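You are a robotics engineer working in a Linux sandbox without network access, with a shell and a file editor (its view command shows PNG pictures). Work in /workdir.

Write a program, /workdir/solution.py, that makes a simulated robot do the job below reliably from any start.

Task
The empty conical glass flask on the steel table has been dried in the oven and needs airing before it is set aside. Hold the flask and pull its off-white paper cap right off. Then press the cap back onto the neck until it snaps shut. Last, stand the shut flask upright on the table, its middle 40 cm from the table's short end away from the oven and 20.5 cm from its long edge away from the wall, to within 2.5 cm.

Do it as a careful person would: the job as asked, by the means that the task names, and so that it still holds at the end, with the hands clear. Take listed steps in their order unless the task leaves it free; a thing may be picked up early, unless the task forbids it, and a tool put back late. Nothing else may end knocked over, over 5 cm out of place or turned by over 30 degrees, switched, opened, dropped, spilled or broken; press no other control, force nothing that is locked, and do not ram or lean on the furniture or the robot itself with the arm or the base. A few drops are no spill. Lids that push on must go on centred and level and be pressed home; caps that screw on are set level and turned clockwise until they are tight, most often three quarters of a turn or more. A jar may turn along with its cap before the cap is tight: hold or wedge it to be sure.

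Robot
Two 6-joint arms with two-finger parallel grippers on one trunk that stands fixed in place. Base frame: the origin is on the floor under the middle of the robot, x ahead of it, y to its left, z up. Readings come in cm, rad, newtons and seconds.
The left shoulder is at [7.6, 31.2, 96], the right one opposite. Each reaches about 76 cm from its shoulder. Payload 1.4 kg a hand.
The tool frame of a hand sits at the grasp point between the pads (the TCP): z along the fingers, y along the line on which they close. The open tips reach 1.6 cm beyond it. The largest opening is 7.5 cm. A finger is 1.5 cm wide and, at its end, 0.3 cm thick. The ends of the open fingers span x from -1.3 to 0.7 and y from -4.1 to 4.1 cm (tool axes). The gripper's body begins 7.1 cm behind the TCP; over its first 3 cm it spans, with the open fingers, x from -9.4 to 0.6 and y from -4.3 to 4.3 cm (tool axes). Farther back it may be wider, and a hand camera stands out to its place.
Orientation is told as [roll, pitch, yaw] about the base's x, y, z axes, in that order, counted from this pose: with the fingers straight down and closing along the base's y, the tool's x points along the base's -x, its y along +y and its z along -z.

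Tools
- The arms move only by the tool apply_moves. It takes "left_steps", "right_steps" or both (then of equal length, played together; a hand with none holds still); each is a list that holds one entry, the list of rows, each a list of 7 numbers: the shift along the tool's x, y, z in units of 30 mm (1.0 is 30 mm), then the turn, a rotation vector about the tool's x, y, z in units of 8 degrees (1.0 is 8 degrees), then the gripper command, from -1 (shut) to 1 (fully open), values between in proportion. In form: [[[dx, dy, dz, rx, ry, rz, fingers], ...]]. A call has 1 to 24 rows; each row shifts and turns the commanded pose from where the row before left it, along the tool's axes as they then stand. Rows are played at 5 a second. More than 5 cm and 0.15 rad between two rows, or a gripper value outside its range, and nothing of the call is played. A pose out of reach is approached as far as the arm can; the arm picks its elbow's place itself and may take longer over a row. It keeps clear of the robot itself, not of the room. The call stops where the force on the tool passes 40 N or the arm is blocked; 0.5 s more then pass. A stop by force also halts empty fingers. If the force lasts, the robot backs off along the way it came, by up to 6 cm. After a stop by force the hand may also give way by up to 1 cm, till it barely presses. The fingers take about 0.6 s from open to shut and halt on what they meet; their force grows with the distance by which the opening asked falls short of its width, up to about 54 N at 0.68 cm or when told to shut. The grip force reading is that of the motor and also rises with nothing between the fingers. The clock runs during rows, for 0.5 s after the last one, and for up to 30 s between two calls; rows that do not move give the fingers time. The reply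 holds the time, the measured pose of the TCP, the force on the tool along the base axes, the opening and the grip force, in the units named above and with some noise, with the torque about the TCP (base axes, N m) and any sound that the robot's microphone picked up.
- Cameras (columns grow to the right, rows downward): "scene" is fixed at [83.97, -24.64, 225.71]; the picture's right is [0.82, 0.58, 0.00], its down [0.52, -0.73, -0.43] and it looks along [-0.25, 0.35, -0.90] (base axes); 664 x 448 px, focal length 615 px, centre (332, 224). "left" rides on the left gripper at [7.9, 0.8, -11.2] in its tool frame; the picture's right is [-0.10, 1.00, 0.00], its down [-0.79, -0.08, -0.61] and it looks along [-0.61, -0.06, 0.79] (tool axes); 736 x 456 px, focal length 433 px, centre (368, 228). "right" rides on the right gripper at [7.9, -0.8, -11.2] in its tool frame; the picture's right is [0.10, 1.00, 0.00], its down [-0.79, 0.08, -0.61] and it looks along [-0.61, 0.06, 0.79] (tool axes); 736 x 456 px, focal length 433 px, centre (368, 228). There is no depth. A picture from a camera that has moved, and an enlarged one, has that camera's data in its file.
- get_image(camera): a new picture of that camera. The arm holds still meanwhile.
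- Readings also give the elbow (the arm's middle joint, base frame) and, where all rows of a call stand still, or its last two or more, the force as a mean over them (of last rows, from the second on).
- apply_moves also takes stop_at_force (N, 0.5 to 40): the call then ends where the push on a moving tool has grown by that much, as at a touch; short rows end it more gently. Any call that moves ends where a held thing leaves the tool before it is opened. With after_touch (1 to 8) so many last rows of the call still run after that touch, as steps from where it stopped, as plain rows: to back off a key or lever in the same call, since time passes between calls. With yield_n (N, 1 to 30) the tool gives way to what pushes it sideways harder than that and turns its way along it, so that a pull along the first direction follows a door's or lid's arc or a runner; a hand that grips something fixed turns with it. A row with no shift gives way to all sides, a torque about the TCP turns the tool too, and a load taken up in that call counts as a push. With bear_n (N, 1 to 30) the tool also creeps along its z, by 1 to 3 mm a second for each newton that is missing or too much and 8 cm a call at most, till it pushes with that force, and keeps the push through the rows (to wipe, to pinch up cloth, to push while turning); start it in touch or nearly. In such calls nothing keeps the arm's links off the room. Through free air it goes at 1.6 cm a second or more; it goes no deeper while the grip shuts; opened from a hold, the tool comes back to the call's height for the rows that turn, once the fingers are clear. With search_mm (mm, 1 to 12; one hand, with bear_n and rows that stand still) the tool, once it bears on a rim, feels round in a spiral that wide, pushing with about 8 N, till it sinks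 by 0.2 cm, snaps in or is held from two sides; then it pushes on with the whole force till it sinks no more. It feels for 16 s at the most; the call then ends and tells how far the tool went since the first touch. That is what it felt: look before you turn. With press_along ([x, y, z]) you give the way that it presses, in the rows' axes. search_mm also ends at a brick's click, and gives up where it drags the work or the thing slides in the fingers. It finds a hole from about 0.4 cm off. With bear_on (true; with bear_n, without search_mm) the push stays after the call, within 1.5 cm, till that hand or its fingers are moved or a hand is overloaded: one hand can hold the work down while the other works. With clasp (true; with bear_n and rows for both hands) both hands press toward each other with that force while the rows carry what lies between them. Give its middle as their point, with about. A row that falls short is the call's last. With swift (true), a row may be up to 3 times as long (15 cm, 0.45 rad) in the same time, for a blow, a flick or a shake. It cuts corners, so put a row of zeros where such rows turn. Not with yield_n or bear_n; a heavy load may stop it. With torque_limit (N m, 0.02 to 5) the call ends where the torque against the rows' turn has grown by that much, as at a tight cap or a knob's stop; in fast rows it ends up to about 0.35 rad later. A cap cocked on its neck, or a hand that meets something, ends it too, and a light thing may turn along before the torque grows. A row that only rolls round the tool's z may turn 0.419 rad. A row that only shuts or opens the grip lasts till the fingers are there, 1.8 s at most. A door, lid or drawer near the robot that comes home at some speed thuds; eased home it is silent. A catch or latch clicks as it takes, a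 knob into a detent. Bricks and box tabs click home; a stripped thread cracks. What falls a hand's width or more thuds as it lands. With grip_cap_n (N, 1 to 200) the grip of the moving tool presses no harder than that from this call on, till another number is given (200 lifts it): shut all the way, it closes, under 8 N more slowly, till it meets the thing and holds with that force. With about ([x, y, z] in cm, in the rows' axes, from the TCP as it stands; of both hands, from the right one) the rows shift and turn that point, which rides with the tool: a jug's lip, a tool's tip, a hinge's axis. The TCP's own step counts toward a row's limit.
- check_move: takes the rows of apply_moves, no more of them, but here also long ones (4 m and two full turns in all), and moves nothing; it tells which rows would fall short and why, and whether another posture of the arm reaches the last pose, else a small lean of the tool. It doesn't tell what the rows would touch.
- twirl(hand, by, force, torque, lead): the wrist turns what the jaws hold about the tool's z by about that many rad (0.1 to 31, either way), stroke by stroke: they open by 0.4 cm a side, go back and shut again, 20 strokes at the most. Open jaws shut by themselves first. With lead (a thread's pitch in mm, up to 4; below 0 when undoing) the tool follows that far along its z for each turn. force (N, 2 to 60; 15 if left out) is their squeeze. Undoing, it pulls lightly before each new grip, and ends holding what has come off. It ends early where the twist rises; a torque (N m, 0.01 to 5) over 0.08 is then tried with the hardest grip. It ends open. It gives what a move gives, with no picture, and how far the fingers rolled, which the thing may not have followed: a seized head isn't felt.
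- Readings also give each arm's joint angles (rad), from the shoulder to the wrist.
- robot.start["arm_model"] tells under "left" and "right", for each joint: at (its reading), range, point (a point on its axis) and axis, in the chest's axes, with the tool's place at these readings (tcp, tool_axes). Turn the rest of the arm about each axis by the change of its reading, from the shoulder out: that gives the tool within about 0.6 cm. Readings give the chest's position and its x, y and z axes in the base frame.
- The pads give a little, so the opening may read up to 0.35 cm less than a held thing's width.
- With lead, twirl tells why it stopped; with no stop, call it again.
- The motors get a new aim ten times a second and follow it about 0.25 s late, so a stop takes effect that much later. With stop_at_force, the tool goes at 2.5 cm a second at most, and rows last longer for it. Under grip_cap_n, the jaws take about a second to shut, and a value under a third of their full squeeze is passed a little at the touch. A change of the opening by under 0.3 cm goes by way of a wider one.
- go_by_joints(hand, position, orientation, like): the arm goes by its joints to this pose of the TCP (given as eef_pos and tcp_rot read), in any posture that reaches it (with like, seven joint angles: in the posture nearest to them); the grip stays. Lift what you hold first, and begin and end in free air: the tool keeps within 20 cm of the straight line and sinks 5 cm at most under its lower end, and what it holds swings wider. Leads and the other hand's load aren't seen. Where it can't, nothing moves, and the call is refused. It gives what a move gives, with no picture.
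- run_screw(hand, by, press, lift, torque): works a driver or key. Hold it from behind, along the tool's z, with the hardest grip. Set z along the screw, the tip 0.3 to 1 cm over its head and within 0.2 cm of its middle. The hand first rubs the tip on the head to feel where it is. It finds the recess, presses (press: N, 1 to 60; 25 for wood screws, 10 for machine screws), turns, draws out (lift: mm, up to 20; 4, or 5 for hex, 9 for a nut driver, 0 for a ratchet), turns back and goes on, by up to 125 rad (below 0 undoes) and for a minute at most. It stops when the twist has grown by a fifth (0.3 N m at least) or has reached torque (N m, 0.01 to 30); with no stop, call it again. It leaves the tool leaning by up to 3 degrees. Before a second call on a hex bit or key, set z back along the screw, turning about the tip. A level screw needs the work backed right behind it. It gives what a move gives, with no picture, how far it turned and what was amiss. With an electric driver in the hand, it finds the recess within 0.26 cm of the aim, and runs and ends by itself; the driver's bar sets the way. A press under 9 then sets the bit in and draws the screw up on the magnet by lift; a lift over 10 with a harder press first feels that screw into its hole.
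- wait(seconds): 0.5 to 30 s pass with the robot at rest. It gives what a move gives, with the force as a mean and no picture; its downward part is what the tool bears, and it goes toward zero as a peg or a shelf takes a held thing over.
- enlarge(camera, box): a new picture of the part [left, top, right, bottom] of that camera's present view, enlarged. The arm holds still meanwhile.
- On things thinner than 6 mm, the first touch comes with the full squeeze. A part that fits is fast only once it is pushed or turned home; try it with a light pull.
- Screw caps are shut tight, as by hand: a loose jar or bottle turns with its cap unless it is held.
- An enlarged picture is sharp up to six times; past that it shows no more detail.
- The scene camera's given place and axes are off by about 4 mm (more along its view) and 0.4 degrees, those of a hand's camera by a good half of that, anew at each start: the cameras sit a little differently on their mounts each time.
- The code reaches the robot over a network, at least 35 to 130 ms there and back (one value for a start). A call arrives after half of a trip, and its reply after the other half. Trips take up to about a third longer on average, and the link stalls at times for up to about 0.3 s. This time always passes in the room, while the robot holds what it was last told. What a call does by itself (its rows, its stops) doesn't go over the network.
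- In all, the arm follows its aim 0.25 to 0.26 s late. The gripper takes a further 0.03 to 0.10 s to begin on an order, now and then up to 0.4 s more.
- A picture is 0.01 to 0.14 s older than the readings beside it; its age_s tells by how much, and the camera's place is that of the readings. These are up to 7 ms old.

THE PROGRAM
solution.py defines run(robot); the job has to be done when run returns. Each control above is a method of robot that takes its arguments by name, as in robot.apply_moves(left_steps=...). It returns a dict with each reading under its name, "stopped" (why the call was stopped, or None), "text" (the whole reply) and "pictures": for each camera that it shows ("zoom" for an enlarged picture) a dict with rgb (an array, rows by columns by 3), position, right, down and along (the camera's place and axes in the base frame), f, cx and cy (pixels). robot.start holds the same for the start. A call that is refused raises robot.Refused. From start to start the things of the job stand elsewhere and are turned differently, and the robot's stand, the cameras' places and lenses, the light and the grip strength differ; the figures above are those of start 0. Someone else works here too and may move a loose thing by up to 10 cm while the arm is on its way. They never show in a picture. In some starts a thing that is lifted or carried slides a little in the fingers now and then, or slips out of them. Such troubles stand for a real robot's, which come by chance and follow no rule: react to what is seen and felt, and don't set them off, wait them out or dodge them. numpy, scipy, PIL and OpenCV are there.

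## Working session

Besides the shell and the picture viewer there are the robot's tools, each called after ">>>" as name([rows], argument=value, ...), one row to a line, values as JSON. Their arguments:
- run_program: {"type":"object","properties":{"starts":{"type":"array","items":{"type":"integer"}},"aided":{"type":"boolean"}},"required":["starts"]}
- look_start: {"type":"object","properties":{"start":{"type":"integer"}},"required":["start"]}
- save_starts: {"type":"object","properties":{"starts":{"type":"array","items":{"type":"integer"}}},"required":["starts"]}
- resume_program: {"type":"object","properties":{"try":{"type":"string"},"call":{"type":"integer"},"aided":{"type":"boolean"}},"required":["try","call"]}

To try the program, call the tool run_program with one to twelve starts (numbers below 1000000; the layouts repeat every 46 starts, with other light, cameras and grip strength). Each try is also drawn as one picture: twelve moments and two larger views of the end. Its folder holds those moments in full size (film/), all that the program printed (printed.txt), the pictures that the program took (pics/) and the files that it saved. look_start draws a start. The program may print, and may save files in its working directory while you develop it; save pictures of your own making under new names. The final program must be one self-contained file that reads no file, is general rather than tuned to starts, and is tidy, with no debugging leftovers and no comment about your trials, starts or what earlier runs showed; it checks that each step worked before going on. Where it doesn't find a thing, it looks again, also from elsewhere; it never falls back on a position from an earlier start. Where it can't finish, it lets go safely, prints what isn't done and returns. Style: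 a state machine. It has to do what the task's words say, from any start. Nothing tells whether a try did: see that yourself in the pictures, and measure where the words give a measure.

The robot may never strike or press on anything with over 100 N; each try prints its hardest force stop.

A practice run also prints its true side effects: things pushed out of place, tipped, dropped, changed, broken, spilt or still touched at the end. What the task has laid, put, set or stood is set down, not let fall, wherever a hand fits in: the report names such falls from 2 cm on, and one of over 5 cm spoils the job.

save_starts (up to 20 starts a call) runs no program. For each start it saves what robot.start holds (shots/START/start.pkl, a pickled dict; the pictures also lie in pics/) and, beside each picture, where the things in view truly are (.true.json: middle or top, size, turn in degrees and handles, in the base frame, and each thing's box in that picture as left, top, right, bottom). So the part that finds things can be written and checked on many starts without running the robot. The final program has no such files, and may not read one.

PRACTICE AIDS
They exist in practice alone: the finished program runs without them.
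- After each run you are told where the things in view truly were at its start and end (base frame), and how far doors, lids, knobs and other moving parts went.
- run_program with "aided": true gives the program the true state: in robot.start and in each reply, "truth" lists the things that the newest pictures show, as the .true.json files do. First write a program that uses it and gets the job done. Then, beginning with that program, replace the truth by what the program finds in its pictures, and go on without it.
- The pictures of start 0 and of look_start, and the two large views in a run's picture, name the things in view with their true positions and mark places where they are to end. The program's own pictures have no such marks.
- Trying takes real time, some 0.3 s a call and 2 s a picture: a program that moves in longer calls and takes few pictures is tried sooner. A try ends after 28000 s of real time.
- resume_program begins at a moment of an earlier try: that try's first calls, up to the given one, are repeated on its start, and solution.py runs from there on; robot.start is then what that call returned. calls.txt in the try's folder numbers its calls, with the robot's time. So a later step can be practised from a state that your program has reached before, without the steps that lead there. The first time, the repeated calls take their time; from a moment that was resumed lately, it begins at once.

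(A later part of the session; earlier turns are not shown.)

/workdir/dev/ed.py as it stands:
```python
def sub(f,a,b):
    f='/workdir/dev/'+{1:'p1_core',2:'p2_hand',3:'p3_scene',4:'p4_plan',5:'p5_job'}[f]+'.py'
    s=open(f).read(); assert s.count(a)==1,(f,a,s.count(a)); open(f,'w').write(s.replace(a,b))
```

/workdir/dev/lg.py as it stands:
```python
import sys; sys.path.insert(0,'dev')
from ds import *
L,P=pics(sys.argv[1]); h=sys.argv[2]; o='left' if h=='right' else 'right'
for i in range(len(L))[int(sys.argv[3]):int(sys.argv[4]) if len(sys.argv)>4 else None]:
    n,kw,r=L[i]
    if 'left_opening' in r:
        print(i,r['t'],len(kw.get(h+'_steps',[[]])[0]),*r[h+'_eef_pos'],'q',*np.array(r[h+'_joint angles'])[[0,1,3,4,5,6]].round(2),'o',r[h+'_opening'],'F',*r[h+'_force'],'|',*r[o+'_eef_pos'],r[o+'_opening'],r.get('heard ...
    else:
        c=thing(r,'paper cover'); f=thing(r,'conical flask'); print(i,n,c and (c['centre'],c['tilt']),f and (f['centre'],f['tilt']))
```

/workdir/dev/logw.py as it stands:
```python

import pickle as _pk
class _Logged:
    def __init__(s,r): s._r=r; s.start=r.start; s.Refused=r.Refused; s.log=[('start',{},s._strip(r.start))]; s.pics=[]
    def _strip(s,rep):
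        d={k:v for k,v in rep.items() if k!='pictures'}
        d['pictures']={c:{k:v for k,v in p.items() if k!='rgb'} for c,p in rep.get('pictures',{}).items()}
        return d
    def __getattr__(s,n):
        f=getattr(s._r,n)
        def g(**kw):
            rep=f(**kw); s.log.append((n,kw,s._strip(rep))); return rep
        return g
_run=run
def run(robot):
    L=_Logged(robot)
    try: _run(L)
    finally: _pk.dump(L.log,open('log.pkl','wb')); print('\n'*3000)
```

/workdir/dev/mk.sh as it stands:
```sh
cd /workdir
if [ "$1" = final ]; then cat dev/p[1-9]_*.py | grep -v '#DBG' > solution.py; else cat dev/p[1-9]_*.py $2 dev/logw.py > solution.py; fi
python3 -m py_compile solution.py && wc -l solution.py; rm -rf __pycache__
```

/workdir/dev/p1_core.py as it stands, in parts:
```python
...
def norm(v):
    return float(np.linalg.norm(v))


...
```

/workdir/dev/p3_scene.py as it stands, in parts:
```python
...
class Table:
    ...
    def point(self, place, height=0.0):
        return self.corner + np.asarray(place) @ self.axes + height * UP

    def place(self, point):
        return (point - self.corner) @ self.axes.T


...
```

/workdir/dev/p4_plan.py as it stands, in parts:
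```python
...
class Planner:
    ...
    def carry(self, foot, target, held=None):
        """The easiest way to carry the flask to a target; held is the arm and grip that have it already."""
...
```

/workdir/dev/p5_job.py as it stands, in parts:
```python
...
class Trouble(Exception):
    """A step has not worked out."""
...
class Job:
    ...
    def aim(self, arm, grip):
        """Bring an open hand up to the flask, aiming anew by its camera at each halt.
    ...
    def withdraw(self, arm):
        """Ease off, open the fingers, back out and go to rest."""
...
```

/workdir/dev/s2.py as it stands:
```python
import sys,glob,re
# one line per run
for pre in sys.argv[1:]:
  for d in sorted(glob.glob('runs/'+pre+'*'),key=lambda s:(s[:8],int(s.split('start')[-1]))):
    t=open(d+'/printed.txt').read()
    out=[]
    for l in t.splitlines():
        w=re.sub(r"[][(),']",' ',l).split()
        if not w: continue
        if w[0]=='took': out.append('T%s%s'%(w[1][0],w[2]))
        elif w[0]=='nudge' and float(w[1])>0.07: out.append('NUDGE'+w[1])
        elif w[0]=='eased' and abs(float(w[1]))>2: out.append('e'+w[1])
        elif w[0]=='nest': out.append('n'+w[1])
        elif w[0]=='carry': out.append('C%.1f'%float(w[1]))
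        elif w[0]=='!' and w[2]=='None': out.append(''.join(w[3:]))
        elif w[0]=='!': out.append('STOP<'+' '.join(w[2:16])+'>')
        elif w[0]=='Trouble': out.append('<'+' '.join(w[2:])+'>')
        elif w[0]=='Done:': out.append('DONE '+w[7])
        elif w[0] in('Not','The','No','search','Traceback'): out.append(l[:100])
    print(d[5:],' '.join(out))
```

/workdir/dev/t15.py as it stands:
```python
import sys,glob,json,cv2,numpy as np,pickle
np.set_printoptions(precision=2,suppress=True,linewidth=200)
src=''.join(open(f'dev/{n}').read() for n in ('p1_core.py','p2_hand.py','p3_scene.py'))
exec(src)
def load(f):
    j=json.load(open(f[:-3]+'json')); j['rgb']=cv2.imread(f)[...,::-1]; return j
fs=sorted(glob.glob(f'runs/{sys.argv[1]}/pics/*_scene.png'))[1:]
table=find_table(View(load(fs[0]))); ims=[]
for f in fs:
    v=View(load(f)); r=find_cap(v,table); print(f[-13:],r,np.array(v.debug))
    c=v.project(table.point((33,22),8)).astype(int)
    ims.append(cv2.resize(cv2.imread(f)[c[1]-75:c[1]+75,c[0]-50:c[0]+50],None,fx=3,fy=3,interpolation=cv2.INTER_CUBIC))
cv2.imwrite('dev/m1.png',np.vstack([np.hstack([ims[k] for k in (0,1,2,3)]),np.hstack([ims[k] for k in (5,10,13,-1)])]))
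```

>>> run_program(starts=[242,213,246,247,248,249,250,251,252,253,254,255])

```text
start 242: the program ran to its end; ended at 167 s after 124 calls; force stops 0; side effects: none; picture: runs/042_start242/film.png
truly, at the start (base frame, cm): conical flask middle [51.9, 7.8, 97.1], turned 75.0 degrees; prep table top top [90.0, 12.4, 90.0], turned 0.0 degrees; sample box lid middle [68.8, 30.0, 94.1], turned -180.0 degrees; paper cover middle [51.9, 7.8, 102.7], turned 75.0 degrees; sample box middle [68.8, 30.0, 92.3], turned -180.0 degrees; petri dish middle [40.0, 0.0, 90.7], turned -180.0 degrees; oven flex middle [88.3, 42.7, 104.2]
truly, at the end (base frame, cm): conical flask middle [70.0, 2.8, 97.1], turned 93.0 degrees; prep table top top [90.0, 12.4, 90.0], turned 0.0 degrees; petri dish middle [40.0, 0.0, 90.7], turned -180.0 degrees; sample box lid middle [68.8, 30.0, 94.1], turned -180.0 degrees; sample box middle [68.8, 30.0, 92.3], turned -180.0 degrees

start 213: the program ran to its end; ended at 220 s after 147 calls; force stops 0; side effects: none; picture: runs/042_start213/film.png
truly, at the start (base frame, cm): conical flask middle [75.6, -4.5, 97.1], turned -72.0 degrees; prep table top top [82.4, -20.0, 90.0], turned -90.0 degrees; petri dish middle [70.0, 30.0, 90.7], turned 90.0 degrees
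truly, at the end (base frame, cm): conical flask middle [73.0, 0.2, 97.1], turned -82.0 degrees; prep table top top [82.4, -20.0, 90.0], turned -90.0 degrees; lab oven door middle [64.1, -47.3, 125.5], turned to 0.0 degrees (shut 0.0, open 110.0); petri dish middle [70.0, 30.0, 90.7], turned 90.0 degrees
truly, parts that move: lab oven door turns from 0 (shut) to 110 (open) degrees: 0 at the start, 0 to 0 on the way, 0 at the end

start 246: the program ran to its end; ended at 214 s after 151 calls; force stops 0; side effects: none; picture: runs/042_start246/film.png
truly, at the start (base frame, cm): conical flask middle [69.9, -10.6, 97.1], turned -88.0 degrees; prep table top top [77.4, -25.0, 90.0], turned -90.0 degrees; petri dish middle [65.0, 25.0, 90.7], turned 90.0 degrees; paper cover middle [69.9, -10.6, 102.7], turned -88.0 degrees; lab oven heat dial middle [57.4, -68.0, 97.2], turned to -0.0 degrees (shut 0.0, open 270.0)
truly, at the end (base frame, cm): conical flask middle [68.2, -5.1, 97.1], turned -105.0 degrees; prep table top top [77.4, -25.0, 90.0], turned -90.0 degrees; lab oven door middle [59.1, -52.3, 125.5], turned to 0.0 degrees (shut 0.0, open 110.0); petri dish middle [65.0, 25.0, 90.7], turned 90.0 degrees
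truly, parts that move: lab oven heat dial turns from 0 (shut) to 270 (open) degrees: -0 at the start, -0 to -0 on the way, -0 at the end; lab oven door turns from 0 (shut) to 110 (open) degrees: 0 at the start, 0 to 0 on the way, 0 at the end

start 247: the program ran to its end; ended at 142 s after 94 calls; force stops 0; side effects: none; picture: runs/042_start247/film.png
truly, at the start (base frame, cm): conical flask middle [62.1, -1.1, 97.1], turned 163.0 degrees; prep table top top [90.0, 22.4, 90.0], turned 0.0 degrees; paper cover middle [62.1, -1.1, 102.7], turned 163.0 degrees; petri dish middle [40.0, 10.0, 90.7], turned -180.0 degrees
truly, at the end (base frame, cm): conical flask middle [68.6, 12.4, 97.1], turned -134.0 degrees; prep table top top [90.0, 22.4, 90.0], turned 0.0 degrees; petri dish middle [40.0, 10.0, 90.7], turned -180.0 degrees; sample box lid middle [65.0, 30.2, 94.1], turned -180.0 degrees; sample box middle [65.0, 30.2, 92.3], turned -180.0 degrees; paper cover middle [68.6, 12.4, 102.7], turned -134.0 degrees

start 248: the program ran to its end; ended at 114 s after 79 calls; force stops 0; side effects: none; picture: runs/042_start248/film.png
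truly, at the start (base frame, cm): conical flask middle [55.2, 7.2, 97.1], turned -86.0 degrees; prep table top top [86.5, -26.6, 90.0], turned -45.0 degrees; petri dish middle [42.4, 0.0, 90.7], turned 135.0 degrees; paper cover middle [55.2, 7.2, 102.7], turned -86.0 degrees
truly, at the end (base frame, cm): conical flask middle [65.0, -18.7, 97.1], turned -144.0 degrees; prep table top top [86.5, -26.6, 90.0], turned -45.0 degrees; paper cover middle [65.0, -18.7, 102.7], turned -145.0 degrees; petri dish middle [42.4, 0.0, 90.7], turned 135.0 degrees

start 249: the program ran to its end; ended at 101 s after 67 calls; force stops 0; side effects: none; picture: runs/042_start249/film.png
truly, at the start (base frame, cm): conical flask middle [53.5, 9.1, 97.1], turned -142.0 degrees; prep table top top [90.0, 22.4, 90.0], turned 0.0 degrees; petri dish middle [40.0, 10.0, 90.7], turned -180.0 degrees; sample box lid middle [65.0, 44.6, 94.1], turned -180.0 degrees; sample box middle [65.0, 44.6, 92.3], turned -180.0 degrees; paper cover middle [53.5, 9.1, 102.7], turned -142.0 degrees
truly, at the end (base frame, cm): conical flask middle [69.8, 12.9, 97.1], turned -79.0 degrees; prep table top top [90.0, 22.4, 90.0], turned 0.0 degrees; petri dish middle [40.0, 10.0, 90.7], turned -180.0 degrees; sample box lid middle [65.0, 44.6, 94.1], turned -180.0 degrees; sample box middle [65.0, 44.6, 92.3], turned -180.0 degrees; paper cover middle [69.8, 12.9, 102.7], turned -79.0 degrees

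start 250: the program ran to its end; ended at 147 s after 97 calls; force stops 0; side effects: none; picture: runs/042_start250/film.png
truly, at the start (base frame, cm): conical flask middle [60.4, -2.9, 97.1], turned 68.0 degrees; prep table top top [90.0, 22.4, 90.0], turned 0.0 degrees; paper cover middle [60.4, -2.9, 102.7], turned 68.0 degrees; petri dish middle [40.0, 10.0, 90.7], turned -180.0 degrees; sample box lid middle [65.0, 35.8, 94.1], turned -180.0 degrees; sample box middle [65.0, 35.8, 92.3], turned -180.0 degrees
truly, at the end (base frame, cm): conical flask middle [69.3, 13.3, 97.1], turned 136.0 degrees; prep table top top [90.0, 22.4, 90.0], turned 0.0 degrees; petri dish middle [40.0, 10.0, 90.7], turned -180.0 degrees; sample box lid middle [65.0, 35.8, 94.1], turned -180.0 degrees; sample box middle [65.0, 35.8, 92.3], turned -180.0 degrees; paper cover middle [69.3, 13.3, 102.7], turned 136.0 degrees

start 251: the program ran to its end; ended at 175 s after 126 calls; force stops 0; side effects: none; picture: runs/042_start251/film.png
truly, at the start (base frame, cm): conical flask middle [63.1, -2.9, 97.1], turned -19.0 degrees; prep table top top [90.0, 12.4, 90.0], turned 0.0 degrees; sample box lid middle [77.5, 30.0, 94.1], turned -180.0 degrees; petri dish middle [40.0, 0.0, 90.7], turned -180.0 degrees; sample box middle [77.5, 30.0, 92.3], turned -180.0 degrees; paper cover middle [63.1, -2.9, 102.7], turned -19.0 degrees; oven flex middle [88.3, 42.7, 104.2]
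truly, at the end (base frame, cm): conical flask middle [69.4, 2.7, 97.1], turned -9.0 degrees; prep table top top [90.0, 12.4, 90.0], turned 0.0 degrees; petri dish middle [40.0, 0.0, 90.7], turned -180.0 degrees

start 252: the program ran to its end; ended at 143 s after 94 calls; force stops 0; side effects: none; picture: runs/042_start252/film.png
truly, at the start (base frame, cm): conical flask middle [61.2, 20.3, 97.1], turned -84.0 degrees; prep table top top [90.0, 17.4, 90.0], turned 0.0 degrees; paper cover middle [61.2, 20.3, 102.7], turned -84.0 degrees; sample box lid middle [70.3, 35.0, 94.1], turned -180.0 degrees; sample box middle [70.3, 35.0, 92.3], turned -180.0 degrees; petri dish middle [40.0, 5.0, 90.7], turned -180.0 degrees
truly, at the end (base frame, cm): conical flask middle [69.7, 8.1, 97.1], turned -26.0 degrees; prep table top top [90.0, 17.4, 90.0], turned 0.0 degrees; petri dish middle [40.0, 5.0, 90.7], turned -180.0 degrees; sample box lid middle [70.3, 35.0, 94.1], turned -180.0 degrees; sample box middle [70.3, 35.0, 92.3], turned -180.0 degrees; paper cover middle [69.7, 8.1, 102.7], turned -27.0 degrees

start 253: the program ran to its end; ended at 146 s after 97 calls; force stops 0; side effects: none; picture: runs/042_start253/film.png
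truly, at the start (base frame, cm): conical flask middle [61.1, -1.0, 97.1], turned 149.0 degrees; prep table top top [82.4, -20.0, 90.0], turned -90.0 degrees; petri dish middle [70.0, 30.0, 90.7], turned 90.0 degrees; paper cover middle [61.1, -1.0, 102.7], turned 149.0 degrees
truly, at the end (base frame, cm): conical flask middle [73.4, 1.0, 97.1], turned -146.0 degrees; prep table top top [82.4, -20.0, 90.0], turned -90.0 degrees; lab oven door middle [64.1, -47.3, 125.5], turned to 0.0 degrees (shut 0.0, open 110.0); petri dish middle [70.0, 30.0, 90.7], turned 90.0 degrees
truly, parts that move: lab oven door turns from 0 (shut) to 110 (open) degrees: 0 at the start, 0 to 0 on the way, 0 at the end

start 254: the program ran to its end; ended at 137 s after 94 calls; force stops 0; side effects: none; picture: runs/042_start254/film.png
truly, at the start (base frame, cm): conical flask middle [62.4, -23.6, 97.1], turned -171.0 degrees; prep table top top [77.4, -35.0, 90.0], turned -90.0 degrees; paper cover middle [62.4, -23.6, 102.7], turned -171.0 degrees; petri dish middle [65.0, 15.0, 90.7], turned 90.0 degrees
truly, at the end (base frame, cm): conical flask middle [68.6, -15.2, 97.1], turned 138.0 degrees; prep table top top [77.4, -35.0, 90.0], turned -90.0 degrees; paper cover middle [68.6, -15.2, 102.7], turned 138.0 degrees; petri dish middle [65.0, 15.0, 90.7], turned 90.0 degrees; lab oven door middle [59.1, -62.3, 125.5], turned to 0.0 degrees (shut 0.0, open 110.0)
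truly, parts that move: lab oven door turns from 0 (shut) to 110 (open) degrees: 0 at the start, 0 to 0 on the way, 0 at the end

start 255: the program ran to its end; ended at 149 s after 94 calls; force stops 0; side effects: none; picture: runs/042_start255/film.png
truly, at the start (base frame, cm): conical flask middle [62.7, 2.0, 97.1], turned -1.0 degrees; prep table top top [77.4, -35.0, 90.0], turned -90.0 degrees; petri dish middle [65.0, 15.0, 90.7], turned 90.0 degrees; paper cover middle [62.7, 2.0, 102.7], turned -1.0 degrees
truly, at the end (base frame, cm): conical flask middle [67.4, -14.8, 97.1], turned -90.0 degrees; prep table top top [77.4, -35.0, 90.0], turned -90.0 degrees; paper cover middle [67.4, -14.8, 102.7], turned -90.0 degrees; petri dish middle [65.0, 15.0, 90.7], turned 90.0 degrees; lab oven door middle [59.1, -62.3, 125.5], turned to 0.0 degrees (shut 0.0, open 110.0)
truly, parts that move: lab oven door turns from 0 (shut) to 110 (open) degrees: 0 at the start, 0 to 0 on the way, 0 at the end
```

```bash
cd /workdir; python3 dev/s2.py 033
```

```text
(no output)
```

```bash
cd /workdir; python3 dev/s2.py 042; grep -v '^$' runs/042_start247/printed.txt | tail -16; grep -h "took" runs/042*/printed.txt | awk '{print $NF}' | sort -n | tr '\n' ' '
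```

```text
042_start213 Tr5.52 C3.8 Tl5.87 pop n3.43 snap Tr5.32 C2.8 <carry_over: the flask slipped> Tr5.33 C2.8 DONE 0.5
042_start242 Tl5.47 pop n3.45 snap C1.5 pop <carry_over: the flask slipped> snap Tl5.84 C1.0 pop snap <carry_over: the flask slipped> Tl5.74 C1.0 DONE 0.1
042_start246 Tr6.15 C0.8 <carry_over: the flask slipped> Tr6.06 C0.6 Tr5.85 pop n3.40 snap C1.2 <carry_over: the flask slipped> Tr6.0 C0.7 DONE 0.2
042_start247 Tr5.73 C0.6 Tl5.55 pop n3.33 snap C1.4 DONE 1.3
042_start248 e-3.5 e-3.5 Tr5.6 pop n3.35 snap C1.4 search [ 64.62 -19.58 100.55] search [ 64.89 -18.39 102.63] DONE 0.5
042_start249 Tl5.6 pop n3.36 snap C1.3 DONE 0.0
042_start250 Tr5.58 C0.6 Tl5.47 pop n3.34 snap C1.3 DONE 0.6
042_start251 Tl5.59 C0.8 <carry_over: the flask slipped> e3.0 e3.0 Tl5.67 pop n3.30 snap C1.5 STOP<stopped in row 4 left hand : the held thing left the tool; the> <carry_over: the flask slipped> Tl5.65 C1.2 DONE 0.4
042_start252 Tl5.83 C0.6 Tl6.14 pop n3.34 snap C1.4 DONE 0.4
042_start253 Tl5.63 C0.5 Tl5.93 NUDGE0.08 pop n3.32 snap C2.7 DONE 0.6
042_start254 Tr5.55 C0.5 Tr5.89 pop n3.31 snap C1.0 DONE 0.7
042_start255 Tl5.88 C0.6 Tr5.56 pop n3.35 snap C1.3 DONE 0.7
STATE carry_over
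  carry 1.3827086756430775 [70.2  12.48 89.73] [-94.04 -27.31  17.19] 0
  leg 5.56 [-0.11 -0.06 -0.29]
  leg 5.56 [-0.27  0.02 -0.2 ]
  leg 5.56 [-0.24 -0.08 -0.29]
  carried 5.56 [69.36 12.63 98.55] [ 0.2   0.75  1.27 -0.14  1.29 -0.03] [-0.   -0.01 -0.01 -0.02 -0.    0.  ]
STATE set_down
  down 0.0 [-0.28  0.12 -0.65] 1.6
  down 1.5 [-0.28  0.24 -0.65] -0.4
  down 3.0 [-0.31  0.11 -0.71] 1.8
STATE let_go
STATE survey
flask [68.58 11.96 90.  ] [38.79 19.94]
STATE decide
STATE report
Done: the flask is aired, shut and 1.3 cm from its place.
0.48 0.52 0.55 0.57 0.58 0.58 0.59 0.59 0.60 0.60 0.62 0.63 0.66 0.68 0.68 0.70 0.75 0.75 0.76 0.78 0.78 0.80 0.83 0.83 0.87 0.90 0.94 1.04 
```

```bash
cd /workdir; sed -i 's/^cv2.imwrite.*/cv2.imwrite("dev\/m1.png",np.hstack([ims[0],ims[-2],ims[-1]]))/; s/(33,22),8/(38,20),8/' dev/t15.py; python3 dev/t15.py 042_start248; python3 dev/lg.py 042_start251 left 84 100
```

```text
002_scene.png [54.63  7.32 90.  ] [ 1.47  0.23  1.    1.74  0.05  0.06 16.6   3.4   1.    0.89  0.03  0.13]
008_scene.png [54.64  7.28 90.  ] [ 1.61  0.24  1.    1.75  0.06  0.05 11.4  21.    1.    0.86  0.01  0.03]
090_scene.png None [ 0.24  0.21  1.    0.9   0.04  0.13 11.4  21.    1.    0.88  0.    0.04]
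095_scene.png None [ 0.22  0.21  1.    0.9   0.03  0.13 11.4  21.    1.    0.88  0.    0.04]
84 122.8 0 62.17 -2.15 98.05 q 0.33 0.97 0.85 0.28 0.64 -0.51 o 5.67 F -0.2 1.5 6.9 | 32.96 -30.82 111.11 7.49  
85 123.8 2 62.17 -2.2 98.4 q 0.33 0.96 0.85 0.27 0.64 -0.51 o 5.67 F -5.8 1.4 -2.3 | 32.96 -30.85 111.1 7.49  
86 125.6 3 62.23 -2.09 98.82 q 0.33 0.98 0.78 0.34 0.65 -0.5 o 5.67 F -12.3 2.6 -3.3 | 32.96 -30.86 111.12 7.49  
87 126.6 2 62.26 -2.11 98.79 q 0.33 0.98 0.79 0.34 0.65 -0.5 o 5.67 F 2.6 -1.0 -2.2 | 32.96 -30.86 111.13 7.49  
88 127.5 2 62.35 -2.06 99.15 q 0.33 0.98 0.79 0.33 0.65 -0.5 o 5.67 F 7.4 -2.9 -1.9 | 32.96 -30.86 111.13 7.49  
89 128.5 2 62.23 -2.22 99.31 q 0.34 0.97 0.79 0.33 0.65 -0.51 o 5.67 F 9.0 -2.9 -1.7 | 32.96 -30.86 111.14 7.49  
90 130.2 4 63.91 -0.71 100.43 q 0.33 0.88 0.95 0.15 0.8 -0.39 o 4.59 F -10.8 2.0 -2.9 | 32.97 -30.83 111.14 7.49  stopped in row 4 (left hand): the held thing left the tool; the commanded pose is now the measured one
91 131.3 0 63.91 -0.73 100.44 q 0.33 0.88 0.95 0.15 0.8 -0.39 o 4.59 F -6.5 1.8 -1.9 | 32.97 -30.83 111.14 7.49  
92 132.1 0 63.91 -0.73 100.44 q 0.33 0.88 0.95 0.15 0.8 -0.39 o 4.59 F -6.8 2.1 -1.5 | 33.04 -31.1 110.78 7.49  
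93 133.8 6 64.38 -1.26 100.37 q 0.33 0.89 0.98 0.04 0.78 -0.38 o 4.59 F 4.3 -2.3 4.2 | 33.05 -31.19 110.79 7.49  
94 134.8 2 64.31 -1.35 100.5 q 0.33 0.89 0.98 0.05 0.78 -0.38 o 4.59 F -6.1 2.6 -3.0 | 33.05 -31.19 110.79 7.49  
95 135.8 1 64.32 -1.33 100.49 q 0.33 0.89 0.98 0.05 0.78 -0.38 o 7.48 F -4.9 2.0 -1.0 | 33.05 -31.19 110.8 7.49  
96 138.3 10 56.92 7.81 103.99 q 0.26 0.35 1.73 -0.21 0.96 -0.3 o 7.48 F 5.1 -1.2 0.1 | 33.05 -31.2 110.81 7.49  
97 141.4 12 32.9 30.85 110.98 q -0.38 -0.45 1.87 1.0 0.84 -0.64 o 7.48 F 1.2 1.1 -0.7 | 33.05 -31.2 110.82 7.49  
98 get_image None None
99 146.3 11 50.81 5.91 103.01 q 0.49 0.24 1.62 0.31 1.57 -0.0 o 7.48 F -7.6 5.4 -3.8 | 33.06 -31.22 110.83 7.49  
```

View /workdir/dev/m1.png

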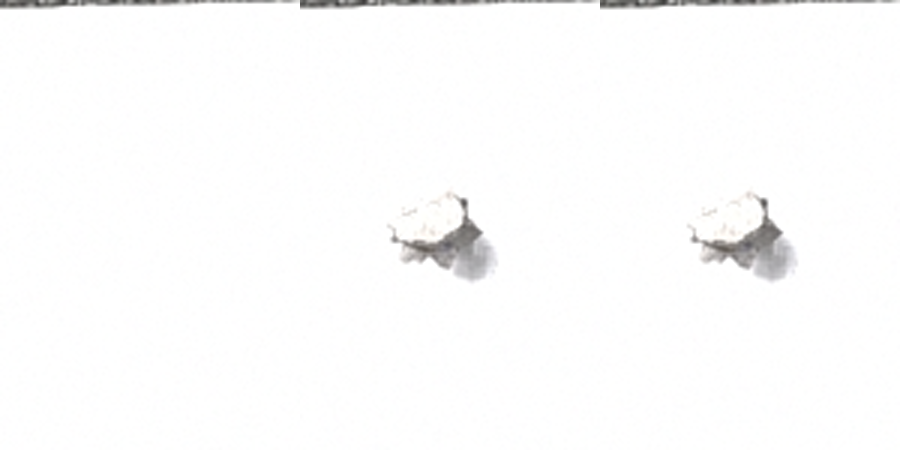

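```bash
cd /workdir/dev; python3 - <<'E'
from ed import sub
sub(3,'''def find_cap(view, table, near=None):
    """The table's point under the cap: a pale, even disc, warmer or much brighter than the steel, with an
    edge all round. Near a point where the cap is known to be, a fainter disc will do."""''','''def find_cap(view, table):
    """The table's point under the cap: a pale, even disc with an edge all round, warmer or brighter than the steel."""''')
sub(3,'''    if near is not None:
        score *= 3.0 * (np.linalg.norm(plan.places - table.place(near), axis=-1) < 9)
''','')
sub(5,"find_cap(view, self.table, hint)","find_cap(view, self.table)")
sub(5,'''self.table.place(self.flask))  #DBG
        return self.decide
''','''self.table.place(self.flask))  #DBG
        return self.inspect if seen is None else self.decide
''')
sub(5,'''    def decide(self):
''','''    def inspect(self):
        """The scene camera does not show the flask: measure its place from close by with a hand's camera."""
        way = self.planner.carry(self.flask, self.flask)
        if way is None:
            raise Trouble("no hand reaches the place where the flask is seen")
        foot, _ = self.aim(way.arm, way.grip, 8.0)
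        self.withdraw(way.arm)
        self.flask = self.table.point(self.table.place(foot))
        print("flask", self.flask, self.table.place(self.flask), "inspected")  #DBG
        return self.decide

    def decide(self):
''')
sub(5,'''    def aim(self, arm, grip):
        """Bring an open hand up to the flask, aiming anew by its camera at each halt.
        Gives the flask's foot and the grip as that arm's readings tell them."""''','''    def aim(self, arm, grip, doubt=5.0):
        """Bring an open hand up to the flask, which may be so far from where it was seen, aiming anew by the
        hand's camera at each halt. Gives the flask's foot and the grip as that arm's readings tell them."""''')
sub(5,"(3.0, 1.0, 5.0)","(3.0, 1.0, doubt)")
E
cat > x8.py <<'E'

def find_cap(view, table): return None
E
cd ..; sh dev/mk.sh dev dev/x8.py
```

```text
1122 solution.py
```

>>> run_program(starts=[242,248,213,243,201,204,207,254], aided=true)

```text
start 242: the program ran to its end; ended at 139 s after 103 calls; force stops 0; side effects: none; picture: runs/043_start242/film.png
truly, at the start (base frame, cm): conical flask middle [51.9, 7.8, 97.1], turned 75.0 degrees; prep table top top [90.0, 12.4, 90.0], turned 0.0 degrees; sample box lid middle [68.8, 30.0, 94.1], turned -180.0 degrees; paper cover middle [51.9, 7.8, 102.7], turned 75.0 degrees; sample box middle [68.8, 30.0, 92.3], turned -180.0 degrees; petri dish middle [40.0, 0.0, 90.7], turned -180.0 degrees; oven flex middle [88.3, 42.7, 104.2]
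truly, at the end (base frame, cm): conical flask middle [68.3, 2.9, 97.1], turned 144.0 degrees; prep table top top [90.0, 12.4, 90.0], turned 0.0 degrees; petri dish middle [40.0, 0.0, 90.7], turned -180.0 degrees; sample box lid middle [68.8, 30.0, 94.1], turned -180.0 degrees; sample box middle [68.8, 30.0, 92.3], turned -180.0 degrees

start 248: the program ran to its end; ended at 142 s after 100 calls; force stops 0; side effects: none; picture: runs/043_start248/film.png
truly, at the start (base frame, cm): conical flask middle [55.2, 7.2, 97.1], turned -86.0 degrees; prep table top top [86.5, -26.6, 90.0], turned -45.0 degrees; petri dish middle [42.4, 0.0, 90.7], turned 135.0 degrees; paper cover middle [55.2, 7.2, 102.7], turned -86.0 degrees
truly, at the end (base frame, cm): conical flask middle [63.9, -19.0, 97.1], turned -142.0 degrees; prep table top top [86.5, -26.6, 90.0], turned -45.0 degrees; paper cover middle [63.9, -19.0, 102.7], turned -145.0 degrees; petri dish middle [42.4, 0.0, 90.7], turned 135.0 degrees

start 213: the program ran to its end; ended at 291 s after 198 calls; force stops 0; side effects: none; picture: runs/043_start213/film.png
truly, at the start (base frame, cm): conical flask middle [75.6, -4.5, 97.1], turned -72.0 degrees; prep table top top [82.4, -20.0, 90.0], turned -90.0 degrees; petri dish middle [70.0, 30.0, 90.7], turned 90.0 degrees
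truly, at the end (base frame, cm): conical flask middle [71.8, -0.4, 97.1], turned -71.0 degrees; prep table top top [82.4, -20.0, 90.0], turned -90.0 degrees; lab oven door middle [64.1, -47.3, 125.5], turned to 0.0 degrees (shut 0.0, open 110.0); petri dish middle [70.0, 30.0, 90.7], turned 90.0 degrees
truly, parts that move: lab oven door turns from 0 (shut) to 110 (open) degrees: 0 at the start, 0 to 0 on the way, 0 at the end

start 243: the program ran to its end; ended at 245 s after 180 calls; force stops 0; side effects: none; picture: runs/043_start243/film.png
truly, at the start (base frame, cm): conical flask middle [60.0, -6.9, 97.1], turned -180.0 degrees; prep table top top [95.0, 17.4, 90.0], turned 0.0 degrees; petri dish middle [45.0, 5.0, 90.7], turned -180.0 degrees; paper cover middle [60.0, -6.9, 102.7], turned -180.0 degrees; sample box lid middle [70.0, 20.1, 94.1], turned -180.0 degrees
truly, at the end (base frame, cm): conical flask middle [75.6, 7.9, 97.1], turned 178.0 degrees; prep table top top [95.0, 17.4, 90.0], turned 0.0 degrees; petri dish middle [45.0, 5.0, 90.7], turned -180.0 degrees; sample box lid middle [70.0, 20.1, 94.1], turned -180.0 degrees; sample box middle [70.0, 20.1, 92.3], turned -180.0 degrees

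start 201: the program ran to its end; ended at 208 s after 147 calls; force stops 0; side effects: none; picture: runs/043_start201/film.png
truly, at the start (base frame, cm): conical flask middle [62.1, -1.1, 97.1], turned 163.0 degrees; prep table top top [90.0, 22.4, 90.0], turned 0.0 degrees; paper cover middle [62.1, -1.1, 102.7], turned 163.0 degrees; petri dish middle [40.0, 10.0, 90.7], turned -180.0 degrees
truly, at the end (base frame, cm): conical flask middle [69.8, 11.8, 97.1], turned -116.0 degrees; prep table top top [90.0, 22.4, 90.0], turned 0.0 degrees; petri dish middle [40.0, 10.0, 90.7], turned -180.0 degrees; sample box lid middle [65.0, 30.2, 94.1], turned -180.0 degrees; sample box middle [65.0, 30.2, 92.3], turned -180.0 degrees; paper cover middle [69.8, 11.8, 102.7], turned -115.0 degrees

start 204: the program ran to its end; ended at 200 s after 147 calls; force stops 0; side effects: none; picture: runs/043_start204/film.png
truly, at the start (base frame, cm): conical flask middle [60.4, -2.9, 97.1], turned 68.0 degrees; prep table top top [90.0, 22.4, 90.0], turned 0.0 degrees; paper cover middle [60.4, -2.9, 102.7], turned 68.0 degrees; petri dish middle [40.0, 10.0, 90.7], turned -180.0 degrees; sample box lid middle [65.0, 35.8, 94.1], turned -180.0 degrees; sample box middle [65.0, 35.8, 92.3], turned -180.0 degrees
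truly, at the end (base frame, cm): conical flask middle [68.8, 12.2, 97.1], turned 133.0 degrees; prep table top top [90.0, 22.4, 90.0], turned 0.0 degrees; petri dish middle [40.0, 10.0, 90.7], turned -180.0 degrees; sample box lid middle [65.0, 35.8, 94.1], turned -180.0 degrees; sample box middle [65.0, 35.8, 92.3], turned -180.0 degrees; paper cover middle [68.8, 12.2, 102.7], turned 134.0 degrees

start 207: the program ran to its end; ended at 270 s after 199 calls; force stops 0; side effects: none; picture: runs/043_start207/film.png
truly, at the start (base frame, cm): conical flask middle [61.1, -1.0, 97.1], turned 149.0 degrees; prep table top top [82.4, -20.0, 90.0], turned -90.0 degrees; petri dish middle [70.0, 30.0, 90.7], turned 90.0 degrees; paper cover middle [61.1, -1.0, 102.7], turned 149.0 degrees
truly, at the end (base frame, cm): conical flask middle [72.9, -0.8, 97.1], turned -145.0 degrees; prep table top top [82.4, -20.0, 90.0], turned -90.0 degrees; lab oven door middle [64.1, -47.3, 125.5], turned to 0.0 degrees (shut 0.0, open 110.0); petri dish middle [70.0, 30.0, 90.7], turned 90.0 degrees
truly, parts that move: lab oven door turns from 0 (shut) to 110 (open) degrees: 0 at the start, 0 to 0 on the way, 0 at the end; lab oven heat dial turns from 0 (shut) to 270 (open) degrees: -0 at the start, -0 to -0 on the way, -0 at the end

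start 254: the program ran to its end; ended at 192 s after 145 calls; force stops 0; side effects: none; picture: runs/043_start254/film.png
truly, at the start (base frame, cm): conical flask middle [62.4, -23.6, 97.1], turned -171.0 degrees; prep table top top [77.4, -35.0, 90.0], turned -90.0 degrees; paper cover middle [62.4, -23.6, 102.7], turned -171.0 degrees; petri dish middle [65.0, 15.0, 90.7], turned 90.0 degrees
truly, at the end (base frame, cm): conical flask middle [69.7, -14.7, 97.1], turned 139.0 degrees; prep table top top [77.4, -35.0, 90.0], turned -90.0 degrees; petri dish middle [65.0, 15.0, 90.7], turned 90.0 degrees; paper cover middle [69.7, -14.7, 102.7], turned 139.0 degrees; lab oven door middle [59.1, -62.3, 125.5], turned to 0.0 degrees (shut 0.0, open 110.0)
truly, parts that move: lab oven door turns from 0 (shut) to 110 (open) degrees: 0 at the start, 0 to 0 on the way, 0 at the end
```

```bash
cd /workdir; python3 dev/s2.py 043 | sed 's/search \[[^]]*\]/S/g; s/search None/s0/g'; grep -h "^flask" runs/043*/printed.txt | cut -c1-70 | paste - -
```

```text
043_start201 S S Tr5.48 C0.6 S S Tl5.88 pop n3.33 snap C1.3 S s0 S s0 DONE 1.0
043_start204 S S Tr5.7 C0.5 S S Tl5.68 pop snap pop n3.33 snap C1.2 s0 s0 S S DONE 0.2
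043_start207 S S Tl5.69 C0.6 S S Tl6.01 pop snap pop n3.31 snap C3.7 S s0 <inspect: no hand reaches the place where the flask is seen> S S Tl5.57 C4.4 S s0 DONE 0.1
043_start213 S S Tr4.92 C8.7 S S Tl5.97 pop n3.62 n3.24 snap S S Tr5.2 C2.8 S S DONE 0.9
043_start242 S S Tl5.41 NUDGE0.16 pop n3.44 snap C1.5 s0 S DONE 0.9
043_start243 S S Tr5.37 C0.6 S S Tr5.68 pop n3.35 snap S S Tl5.47 C5.0 s0 S e-3.1 DONE 0.9
043_start248 S S Tr5.68 pop n3.41 snap C1.5 s0 S DONE 0.8
043_start254 S S Tr5.54 C0.6 S S Tr6.05 pop n3.29 snap C1.0 s0 S DONE 1.2
flask [62.27 -1.9  90.  ] [32.66  6.11]	flask [61.67 -0.53 90.  ] [32.07  7.48] inspected
flask [52.71 -0.71 90.  ] [23.1   7.36]	flask [51.28 -0.03 90.  ] [21.68  8.04] inspected
flask [70.33 11.5  90.  ] [40.79 19.47]	flask [70.57 12.42 90.  ] [41.04 20.39] inspected
flask [60.05 -2.76 90.  ] [30.95  5.29]	flask [60.47 -2.37 90.  ] [31.37  5.68] inspected
flask [50.31  1.83 90.  ] [21.21  9.88]	flask [51.03  2.55 90.  ] [21.93 10.6 ] inspected
flask [69.72 10.85 90.  ] [40.62 18.9 ]	flask [68.89 12.43 90.  ] [39.79 20.48] inspected
flask [61.98  0.2  90.  ] [39.39 10.03]	flask [60.58 -1.66 90.  ] [41.26  8.64] inspected
flask [56.36  7.62 90.  ] [32.02  4.34]	flask [56.54  6.14 90.  ] [33.5   4.53] inspected
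flask [80.71 -3.56 90.  ] [42.98 28.79]	flask [75.43 -0.68 90.  ] [40.15 23.49]
flask [73.3   0.79 90.  ] [38.7  21.34] inspected	flask [77.28 -3.71 90.  ] [43.17 25.36]
flask [72.38 -0.51 90.  ] [40.01 20.44] inspected	flask [77.39 -2.9  90.  ] [42.3  25.19]
flask [76.18 -4.1  90.  ] [43.5  23.98] inspected	flask [55.23  6.34 90.  ] [33.06  3.03]
flask [56.36  5.68 90.  ] [33.72  4.16] inspected	flask [55.43  6.03 90.  ] [33.37  3.23]
flask [56.55  5.73 90.  ] [33.67  4.35] inspected	flask [71.9  -0.55 90.  ] [39.95 19.7 ]
flask [72.   -0.02 90.  ] [39.42 19.8 ] inspected	flask [52.03  7.37 90.  ] [22.46 24.43]
flask [52.26  8.   90.  ] [22.69 25.06] inspected	flask [70.69  7.31 90.  ] [41.11 24.31]
flask [68.74  3.13 90.  ] [39.15 20.13] inspected	flask [59.95 -6.22 90.  ] [24.8  5.8]
flask [59.51 -6.16 90.  ] [24.36  5.85] inspected	flask [55.68 -2.32 90.  ] [20.56  9.73]
flask [54.71 -3.01 90.  ] [19.59  9.04] inspected	flask [54.88 -3.25 90.  ] [19.75  8.8 ]
flask [54.67 -3.11 90.  ] [19.55  8.94] inspected	flask [75.34  9.19 90.  ] [40.3 21.1]
flask [75.89  8.25 90.  ] [40.85 20.16] inspected	flask [55.13  7.28 90.  ] [14.59 32.04]
flask [55.92  7.33 90.  ] [15.12 32.63] inspected	flask [ 63.68 -19.01  90.  ] [39.23 19.5 ]
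flask [ 64.13 -19.11  90.  ] [39.62 19.74] inspected	flask [ 62.83 -23.44  90.  ] [49.82 14.96]
flask [ 62.03 -23.71  90.  ] [50.08 14.16] inspected	flask [52.54 -7.09 90.  ] [33.5   4.61]
flask [52.27 -6.26 90.  ] [32.67  4.34] inspected	flask [ 72.49 -13.51  90.  ] [39.85 24.58]
flask [ 69.22 -14.55  90.  ] [40.9  21.32] inspected	
```

```bash
cd /workdir; sh dev/mk.sh dev
```

```text
1120 solution.py
```

>>> run_program(starts=[256,257,258,259,260,261,262,263,264,265,266,267])

```text
start 256: the program ran to its end; ended at 140 s after 93 calls; force stops 0; side effects: none; picture: runs/044_start256/film.png
truly, at the start (base frame, cm): conical flask middle [69.5, 5.0, 97.1], turned -62.0 degrees; prep table top top [90.0, 22.4, 90.0], turned 0.0 degrees; petri dish middle [40.0, 10.0, 90.7], turned -180.0 degrees
truly, at the end (base frame, cm): conical flask middle [69.6, 13.0, 97.1], turned -49.0 degrees; prep table top top [90.0, 22.4, 90.0], turned 0.0 degrees; petri dish middle [40.0, 10.0, 90.7], turned -180.0 degrees; paper cover middle [69.6, 13.0, 102.7], turned -49.0 degrees

start 257: the program ran to its end; ended at 102 s after 66 calls; force stops 0; side effects: none; picture: runs/044_start257/film.png
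truly, at the start (base frame, cm): conical flask middle [53.4, -2.5, 97.1], turned 23.0 degrees; prep table top top [90.0, 22.4, 90.0], turned 0.0 degrees; paper cover middle [53.4, -2.5, 102.7], turned 23.0 degrees; petri dish middle [40.0, 10.0, 90.7], turned -180.0 degrees
truly, at the end (base frame, cm): conical flask middle [68.8, 12.4, 97.1], turned 117.0 degrees; prep table top top [90.0, 22.4, 90.0], turned 0.0 degrees; petri dish middle [40.0, 10.0, 90.7], turned -180.0 degrees; sample box lid middle [65.0, 27.3, 94.1], turned -180.0 degrees; sample box middle [65.0, 27.3, 92.3], turned -180.0 degrees; paper cover middle [68.8, 12.4, 102.7], turned 117.0 degrees

start 258: the program ran to its end; ended at 139 s after 96 calls; force stops 0; side effects: none; picture: runs/044_start258/film.png
truly, at the start (base frame, cm): conical flask middle [57.8, 4.1, 97.1], turned 22.0 degrees; prep table top top [77.4, -25.0, 90.0], turned -90.0 degrees; petri dish middle [65.0, 25.0, 90.7], turned 90.0 degrees; paper cover middle [57.8, 4.1, 102.7], turned 22.0 degrees
truly, at the end (base frame, cm): conical flask middle [68.1, -5.4, 97.1], turned -40.0 degrees; prep table top top [77.4, -25.0, 90.0], turned -90.0 degrees; lab oven door middle [59.1, -52.3, 125.5], turned to 0.0 degrees (shut 0.0, open 110.0); petri dish middle [65.0, 25.0, 90.7], turned 90.0 degrees; paper cover middle [68.1, -5.4, 102.7], turned -40.0 degrees
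truly, parts that move: lab oven door turns from 0 (shut) to 110 (open) degrees: 0 at the start, 0 to 0 on the way, 0 at the end

start 259: the program ran to its end; ended at 154 s after 98 calls; force stops 0; side effects: none; picture: runs/044_start259/film.png
truly, at the start (base frame, cm): conical flask middle [75.6, -4.5, 97.1], turned -72.0 degrees; prep table top top [82.4, -20.0, 90.0], turned -90.0 degrees; petri dish middle [70.0, 30.0, 90.7], turned 90.0 degrees
truly, at the end (base frame, cm): conical flask middle [72.5, 0.2, 97.1], turned -8.0 degrees; prep table top top [82.4, -20.0, 90.0], turned -90.0 degrees; lab oven door middle [64.1, -47.3, 125.5], turned to 0.0 degrees (shut 0.0, open 110.0); petri dish middle [70.0, 30.0, 90.7], turned 90.0 degrees
truly, parts that move: lab oven door turns from 0 (shut) to 110 (open) degrees: 0 at the start, 0 to 0 on the way, 0 at the end

start 260: the program ran to its end; ended at 144 s after 100 calls; force stops 0; side effects: none; picture: runs/044_start260/film.png
truly, at the start (base frame, cm): conical flask middle [60.4, 4.9, 97.1], turned -102.0 degrees; prep table top top [90.0, 12.4, 90.0], turned 0.0 degrees; sample box lid middle [60.7, 30.0, 94.1], turned -180.0 degrees; sample box middle [60.7, 30.0, 92.3], turned -180.0 degrees; paper cover middle [60.4, 4.9, 102.7], turned -102.0 degrees; petri dish middle [40.0, 0.0, 90.7], turned -180.0 degrees; oven flex middle [88.3, 42.7, 104.2]
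truly, at the end (base frame, cm): conical flask middle [70.5, 2.8, 97.1], turned -30.0 degrees; prep table top top [90.0, 12.4, 90.0], turned 0.0 degrees; sample box lid middle [60.7, 30.0, 94.1], turned -180.0 degrees; sample box middle [60.7, 30.0, 92.3], turned -180.0 degrees; petri dish middle [40.0, 0.0, 90.7], turned -180.0 degrees

start 261: the program ran to its end; ended at 139 s after 100 calls; force stops 0; side effects: none; picture: runs/044_start261/film.png
truly, at the start (base frame, cm): conical flask middle [62.7, 8.8, 97.1], turned 131.0 degrees; paper cover middle [62.7, 8.8, 102.7], turned 131.0 degrees; sample box lid middle [75.0, 30.0, 94.1], turned -180.0 degrees; sample box middle [75.0, 30.0, 92.3], turned -180.0 degrees; petri dish middle [40.0, 0.0, 90.7], turned -180.0 degrees; oven flex middle [88.3, 42.7, 104.2]
truly, at the end (base frame, cm): conical flask middle [69.7, 3.2, 97.1], turned -171.0 degrees; prep table top top [90.0, 12.4, 90.0], turned 0.0 degrees; petri dish middle [40.0, 0.0, 90.7], turned -180.0 degrees; sample box lid middle [75.0, 30.0, 94.1], turned -180.0 degrees

start 262: the program ran to its end; ended at 179 s after 117 calls; force stops 0; side effects: none; picture: runs/044_start262/film.png
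truly, at the start (base frame, cm): conical flask middle [67.2, -5.2, 97.1], turned -104.0 degrees; prep table top top [82.4, -20.0, 90.0], turned -90.0 degrees; petri dish middle [70.0, 30.0, 90.7], turned 90.0 degrees; paper cover middle [67.2, -5.2, 102.7], turned -104.0 degrees
truly, at the end (base frame, cm): conical flask middle [73.4, 0.0, 97.1], turned -102.0 degrees; prep table top top [82.4, -20.0, 90.0], turned -90.0 degrees; lab oven door middle [64.1, -47.3, 125.5], turned to 0.0 degrees (shut 0.0, open 110.0); petri dish middle [70.0, 30.0, 90.7], turned 90.0 degrees
truly, parts that move: lab oven door turns from 0 (shut) to 110 (open) degrees: 0 at the start, 0 to 0 on the way, 0 at the end

start 263: the program ran to its end; ended at 139 s after 95 calls; force stops 0; side effects: none; picture: runs/044_start263/film.png
truly, at the start (base frame, cm): conical flask middle [67.7, 12.0, 97.1], turned 162.0 degrees; prep table top top [90.0, 17.4, 90.0], turned 0.0 degrees; sample box lid middle [70.9, 35.0, 94.1], turned -180.0 degrees; sample box middle [70.9, 35.0, 92.3], turned -180.0 degrees; paper cover middle [67.7, 12.0, 102.7], turned 162.0 degrees; petri dish middle [40.0, 5.0, 90.7], turned -180.0 degrees; oven flex middle [88.3, 47.7, 104.2]
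truly, at the end (base frame, cm): conical flask middle [70.0, 8.1, 97.1], turned -138.0 degrees; prep table top top [90.0, 17.4, 90.0], turned 0.0 degrees; petri dish middle [40.0, 5.0, 90.7], turned -180.0 degrees; sample box lid middle [70.9, 35.0, 94.1], turned -180.0 degrees; sample box middle [70.9, 35.0, 92.3], turned -180.0 degrees; paper cover middle [70.0, 8.1, 102.7], turned -138.0 degrees

start 264: the program ran to its end; ended at 137 s after 92 calls; force stops 0; side effects: none; picture: runs/044_start264/film.png
truly, at the start (base frame, cm): conical flask middle [59.5, 5.5, 97.1], turned 161.0 degrees; prep table top top [90.0, 17.4, 90.0], turned 0.0 degrees; sample box lid middle [65.0, 25.1, 94.1], turned -180.0 degrees; sample box middle [65.0, 25.1, 92.3], turned -180.0 degrees; paper cover middle [59.5, 5.5, 102.7], turned 161.0 degrees; petri dish middle [40.0, 5.0, 90.7], turned -180.0 degrees; oven flex middle [88.3, 47.7, 104.2]
truly, at the end (base frame, cm): conical flask middle [70.1, 8.2, 97.1], turned -119.0 degrees; prep table top top [90.0, 17.4, 90.0], turned 0.0 degrees; petri dish middle [40.0, 5.0, 90.7], turned -180.0 degrees; sample box lid middle [65.0, 25.1, 94.1], turned -180.0 degrees; sample box middle [65.0, 25.1, 92.3], turned -180.0 degrees; paper cover middle [70.1, 8.2, 102.7], turned -118.0 degrees

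start 265: the program ran to its end; ended at 127 s after 91 calls; force stops 0; side effects: none; picture: runs/044_start265/film.png
truly, at the start (base frame, cm): conical flask middle [43.5, 20.5, 97.1], turned 173.0 degrees; prep table top top [90.0, 22.4, 90.0], turned 0.0 degrees; paper cover middle [43.5, 20.5, 102.7], turned 173.0 degrees; petri dish middle [40.0, 10.0, 90.7], turned -180.0 degrees; sample box lid middle [65.0, 46.9, 94.1], turned 180.0 degrees; sample box middle [65.0, 46.9, 92.3], turned -180.0 degrees
truly, at the end (base frame, cm): conical flask middle [70.1, 13.2, 97.1], turned -161.0 degrees; prep table top top [90.0, 22.4, 90.0], turned 0.0 degrees; petri dish middle [40.0, 10.0, 90.7], turned -180.0 degrees; sample box lid middle [65.0, 46.9, 94.1], turned 180.0 degrees; sample box middle [65.0, 46.9, 92.3], turned -180.0 degrees; paper cover middle [70.1, 13.2, 102.7], turned -161.0 degrees

start 266: the program ran to its end; ended at 107 s after 69 calls; force stops 0; side effects: none; picture: runs/044_start266/film.png
truly, at the start (base frame, cm): conical flask middle [59.1, 1.9, 97.1], turned 12.0 degrees; prep table top top [77.4, -35.0, 90.0], turned -90.0 degrees; petri dish middle [65.0, 15.0, 90.7], turned 90.0 degrees; paper cover middle [59.1, 1.9, 102.7], turned 12.0 degrees
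truly, at the end (base frame, cm): conical flask middle [67.9, -14.5, 97.1], turned -47.0 degrees; prep table top top [77.4, -35.0, 90.0], turned -90.0 degrees; paper cover middle [67.9, -14.5, 102.7], turned -46.0 degrees; petri dish middle [65.0, 15.0, 90.7], turned 90.0 degrees; lab oven door middle [59.1, -62.3, 125.5], turned to 0.0 degrees (shut 0.0, open 110.0)
truly, parts that move: lab oven door turns from 0 (shut) to 110 (open) degrees: 0 at the start, 0 to 0 on the way, 0 at the end

start 267: the program ran to its end; ended at 103 s after 74 calls; force stops 0; side effects: none; picture: runs/044_start267/film.png
truly, at the start (base frame, cm): conical flask middle [53.7, 1.6, 97.1], turned 107.0 degrees; sample box lid middle [65.0, 24.1, 94.1], turned -180.0 degrees; sample box middle [65.0, 24.1, 92.3], turned -180.0 degrees; paper cover middle [53.7, 1.6, 102.7], turned 107.0 degrees; petri dish middle [40.0, 0.0, 90.7], turned -180.0 degrees; oven flex middle [88.3, 42.7, 104.2]
truly, at the end (base frame, cm): conical flask middle [68.6, 2.7, 97.1], turned 167.0 degrees; prep table top top [90.0, 12.4, 90.0], turned 0.0 degrees; sample box lid middle [65.0, 24.1, 94.1], turned -180.0 degrees; petri dish middle [40.0, 0.0, 90.7], turned -180.0 degrees; sample box middle [65.0, 24.1, 92.3], turned -180.0 degrees
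```

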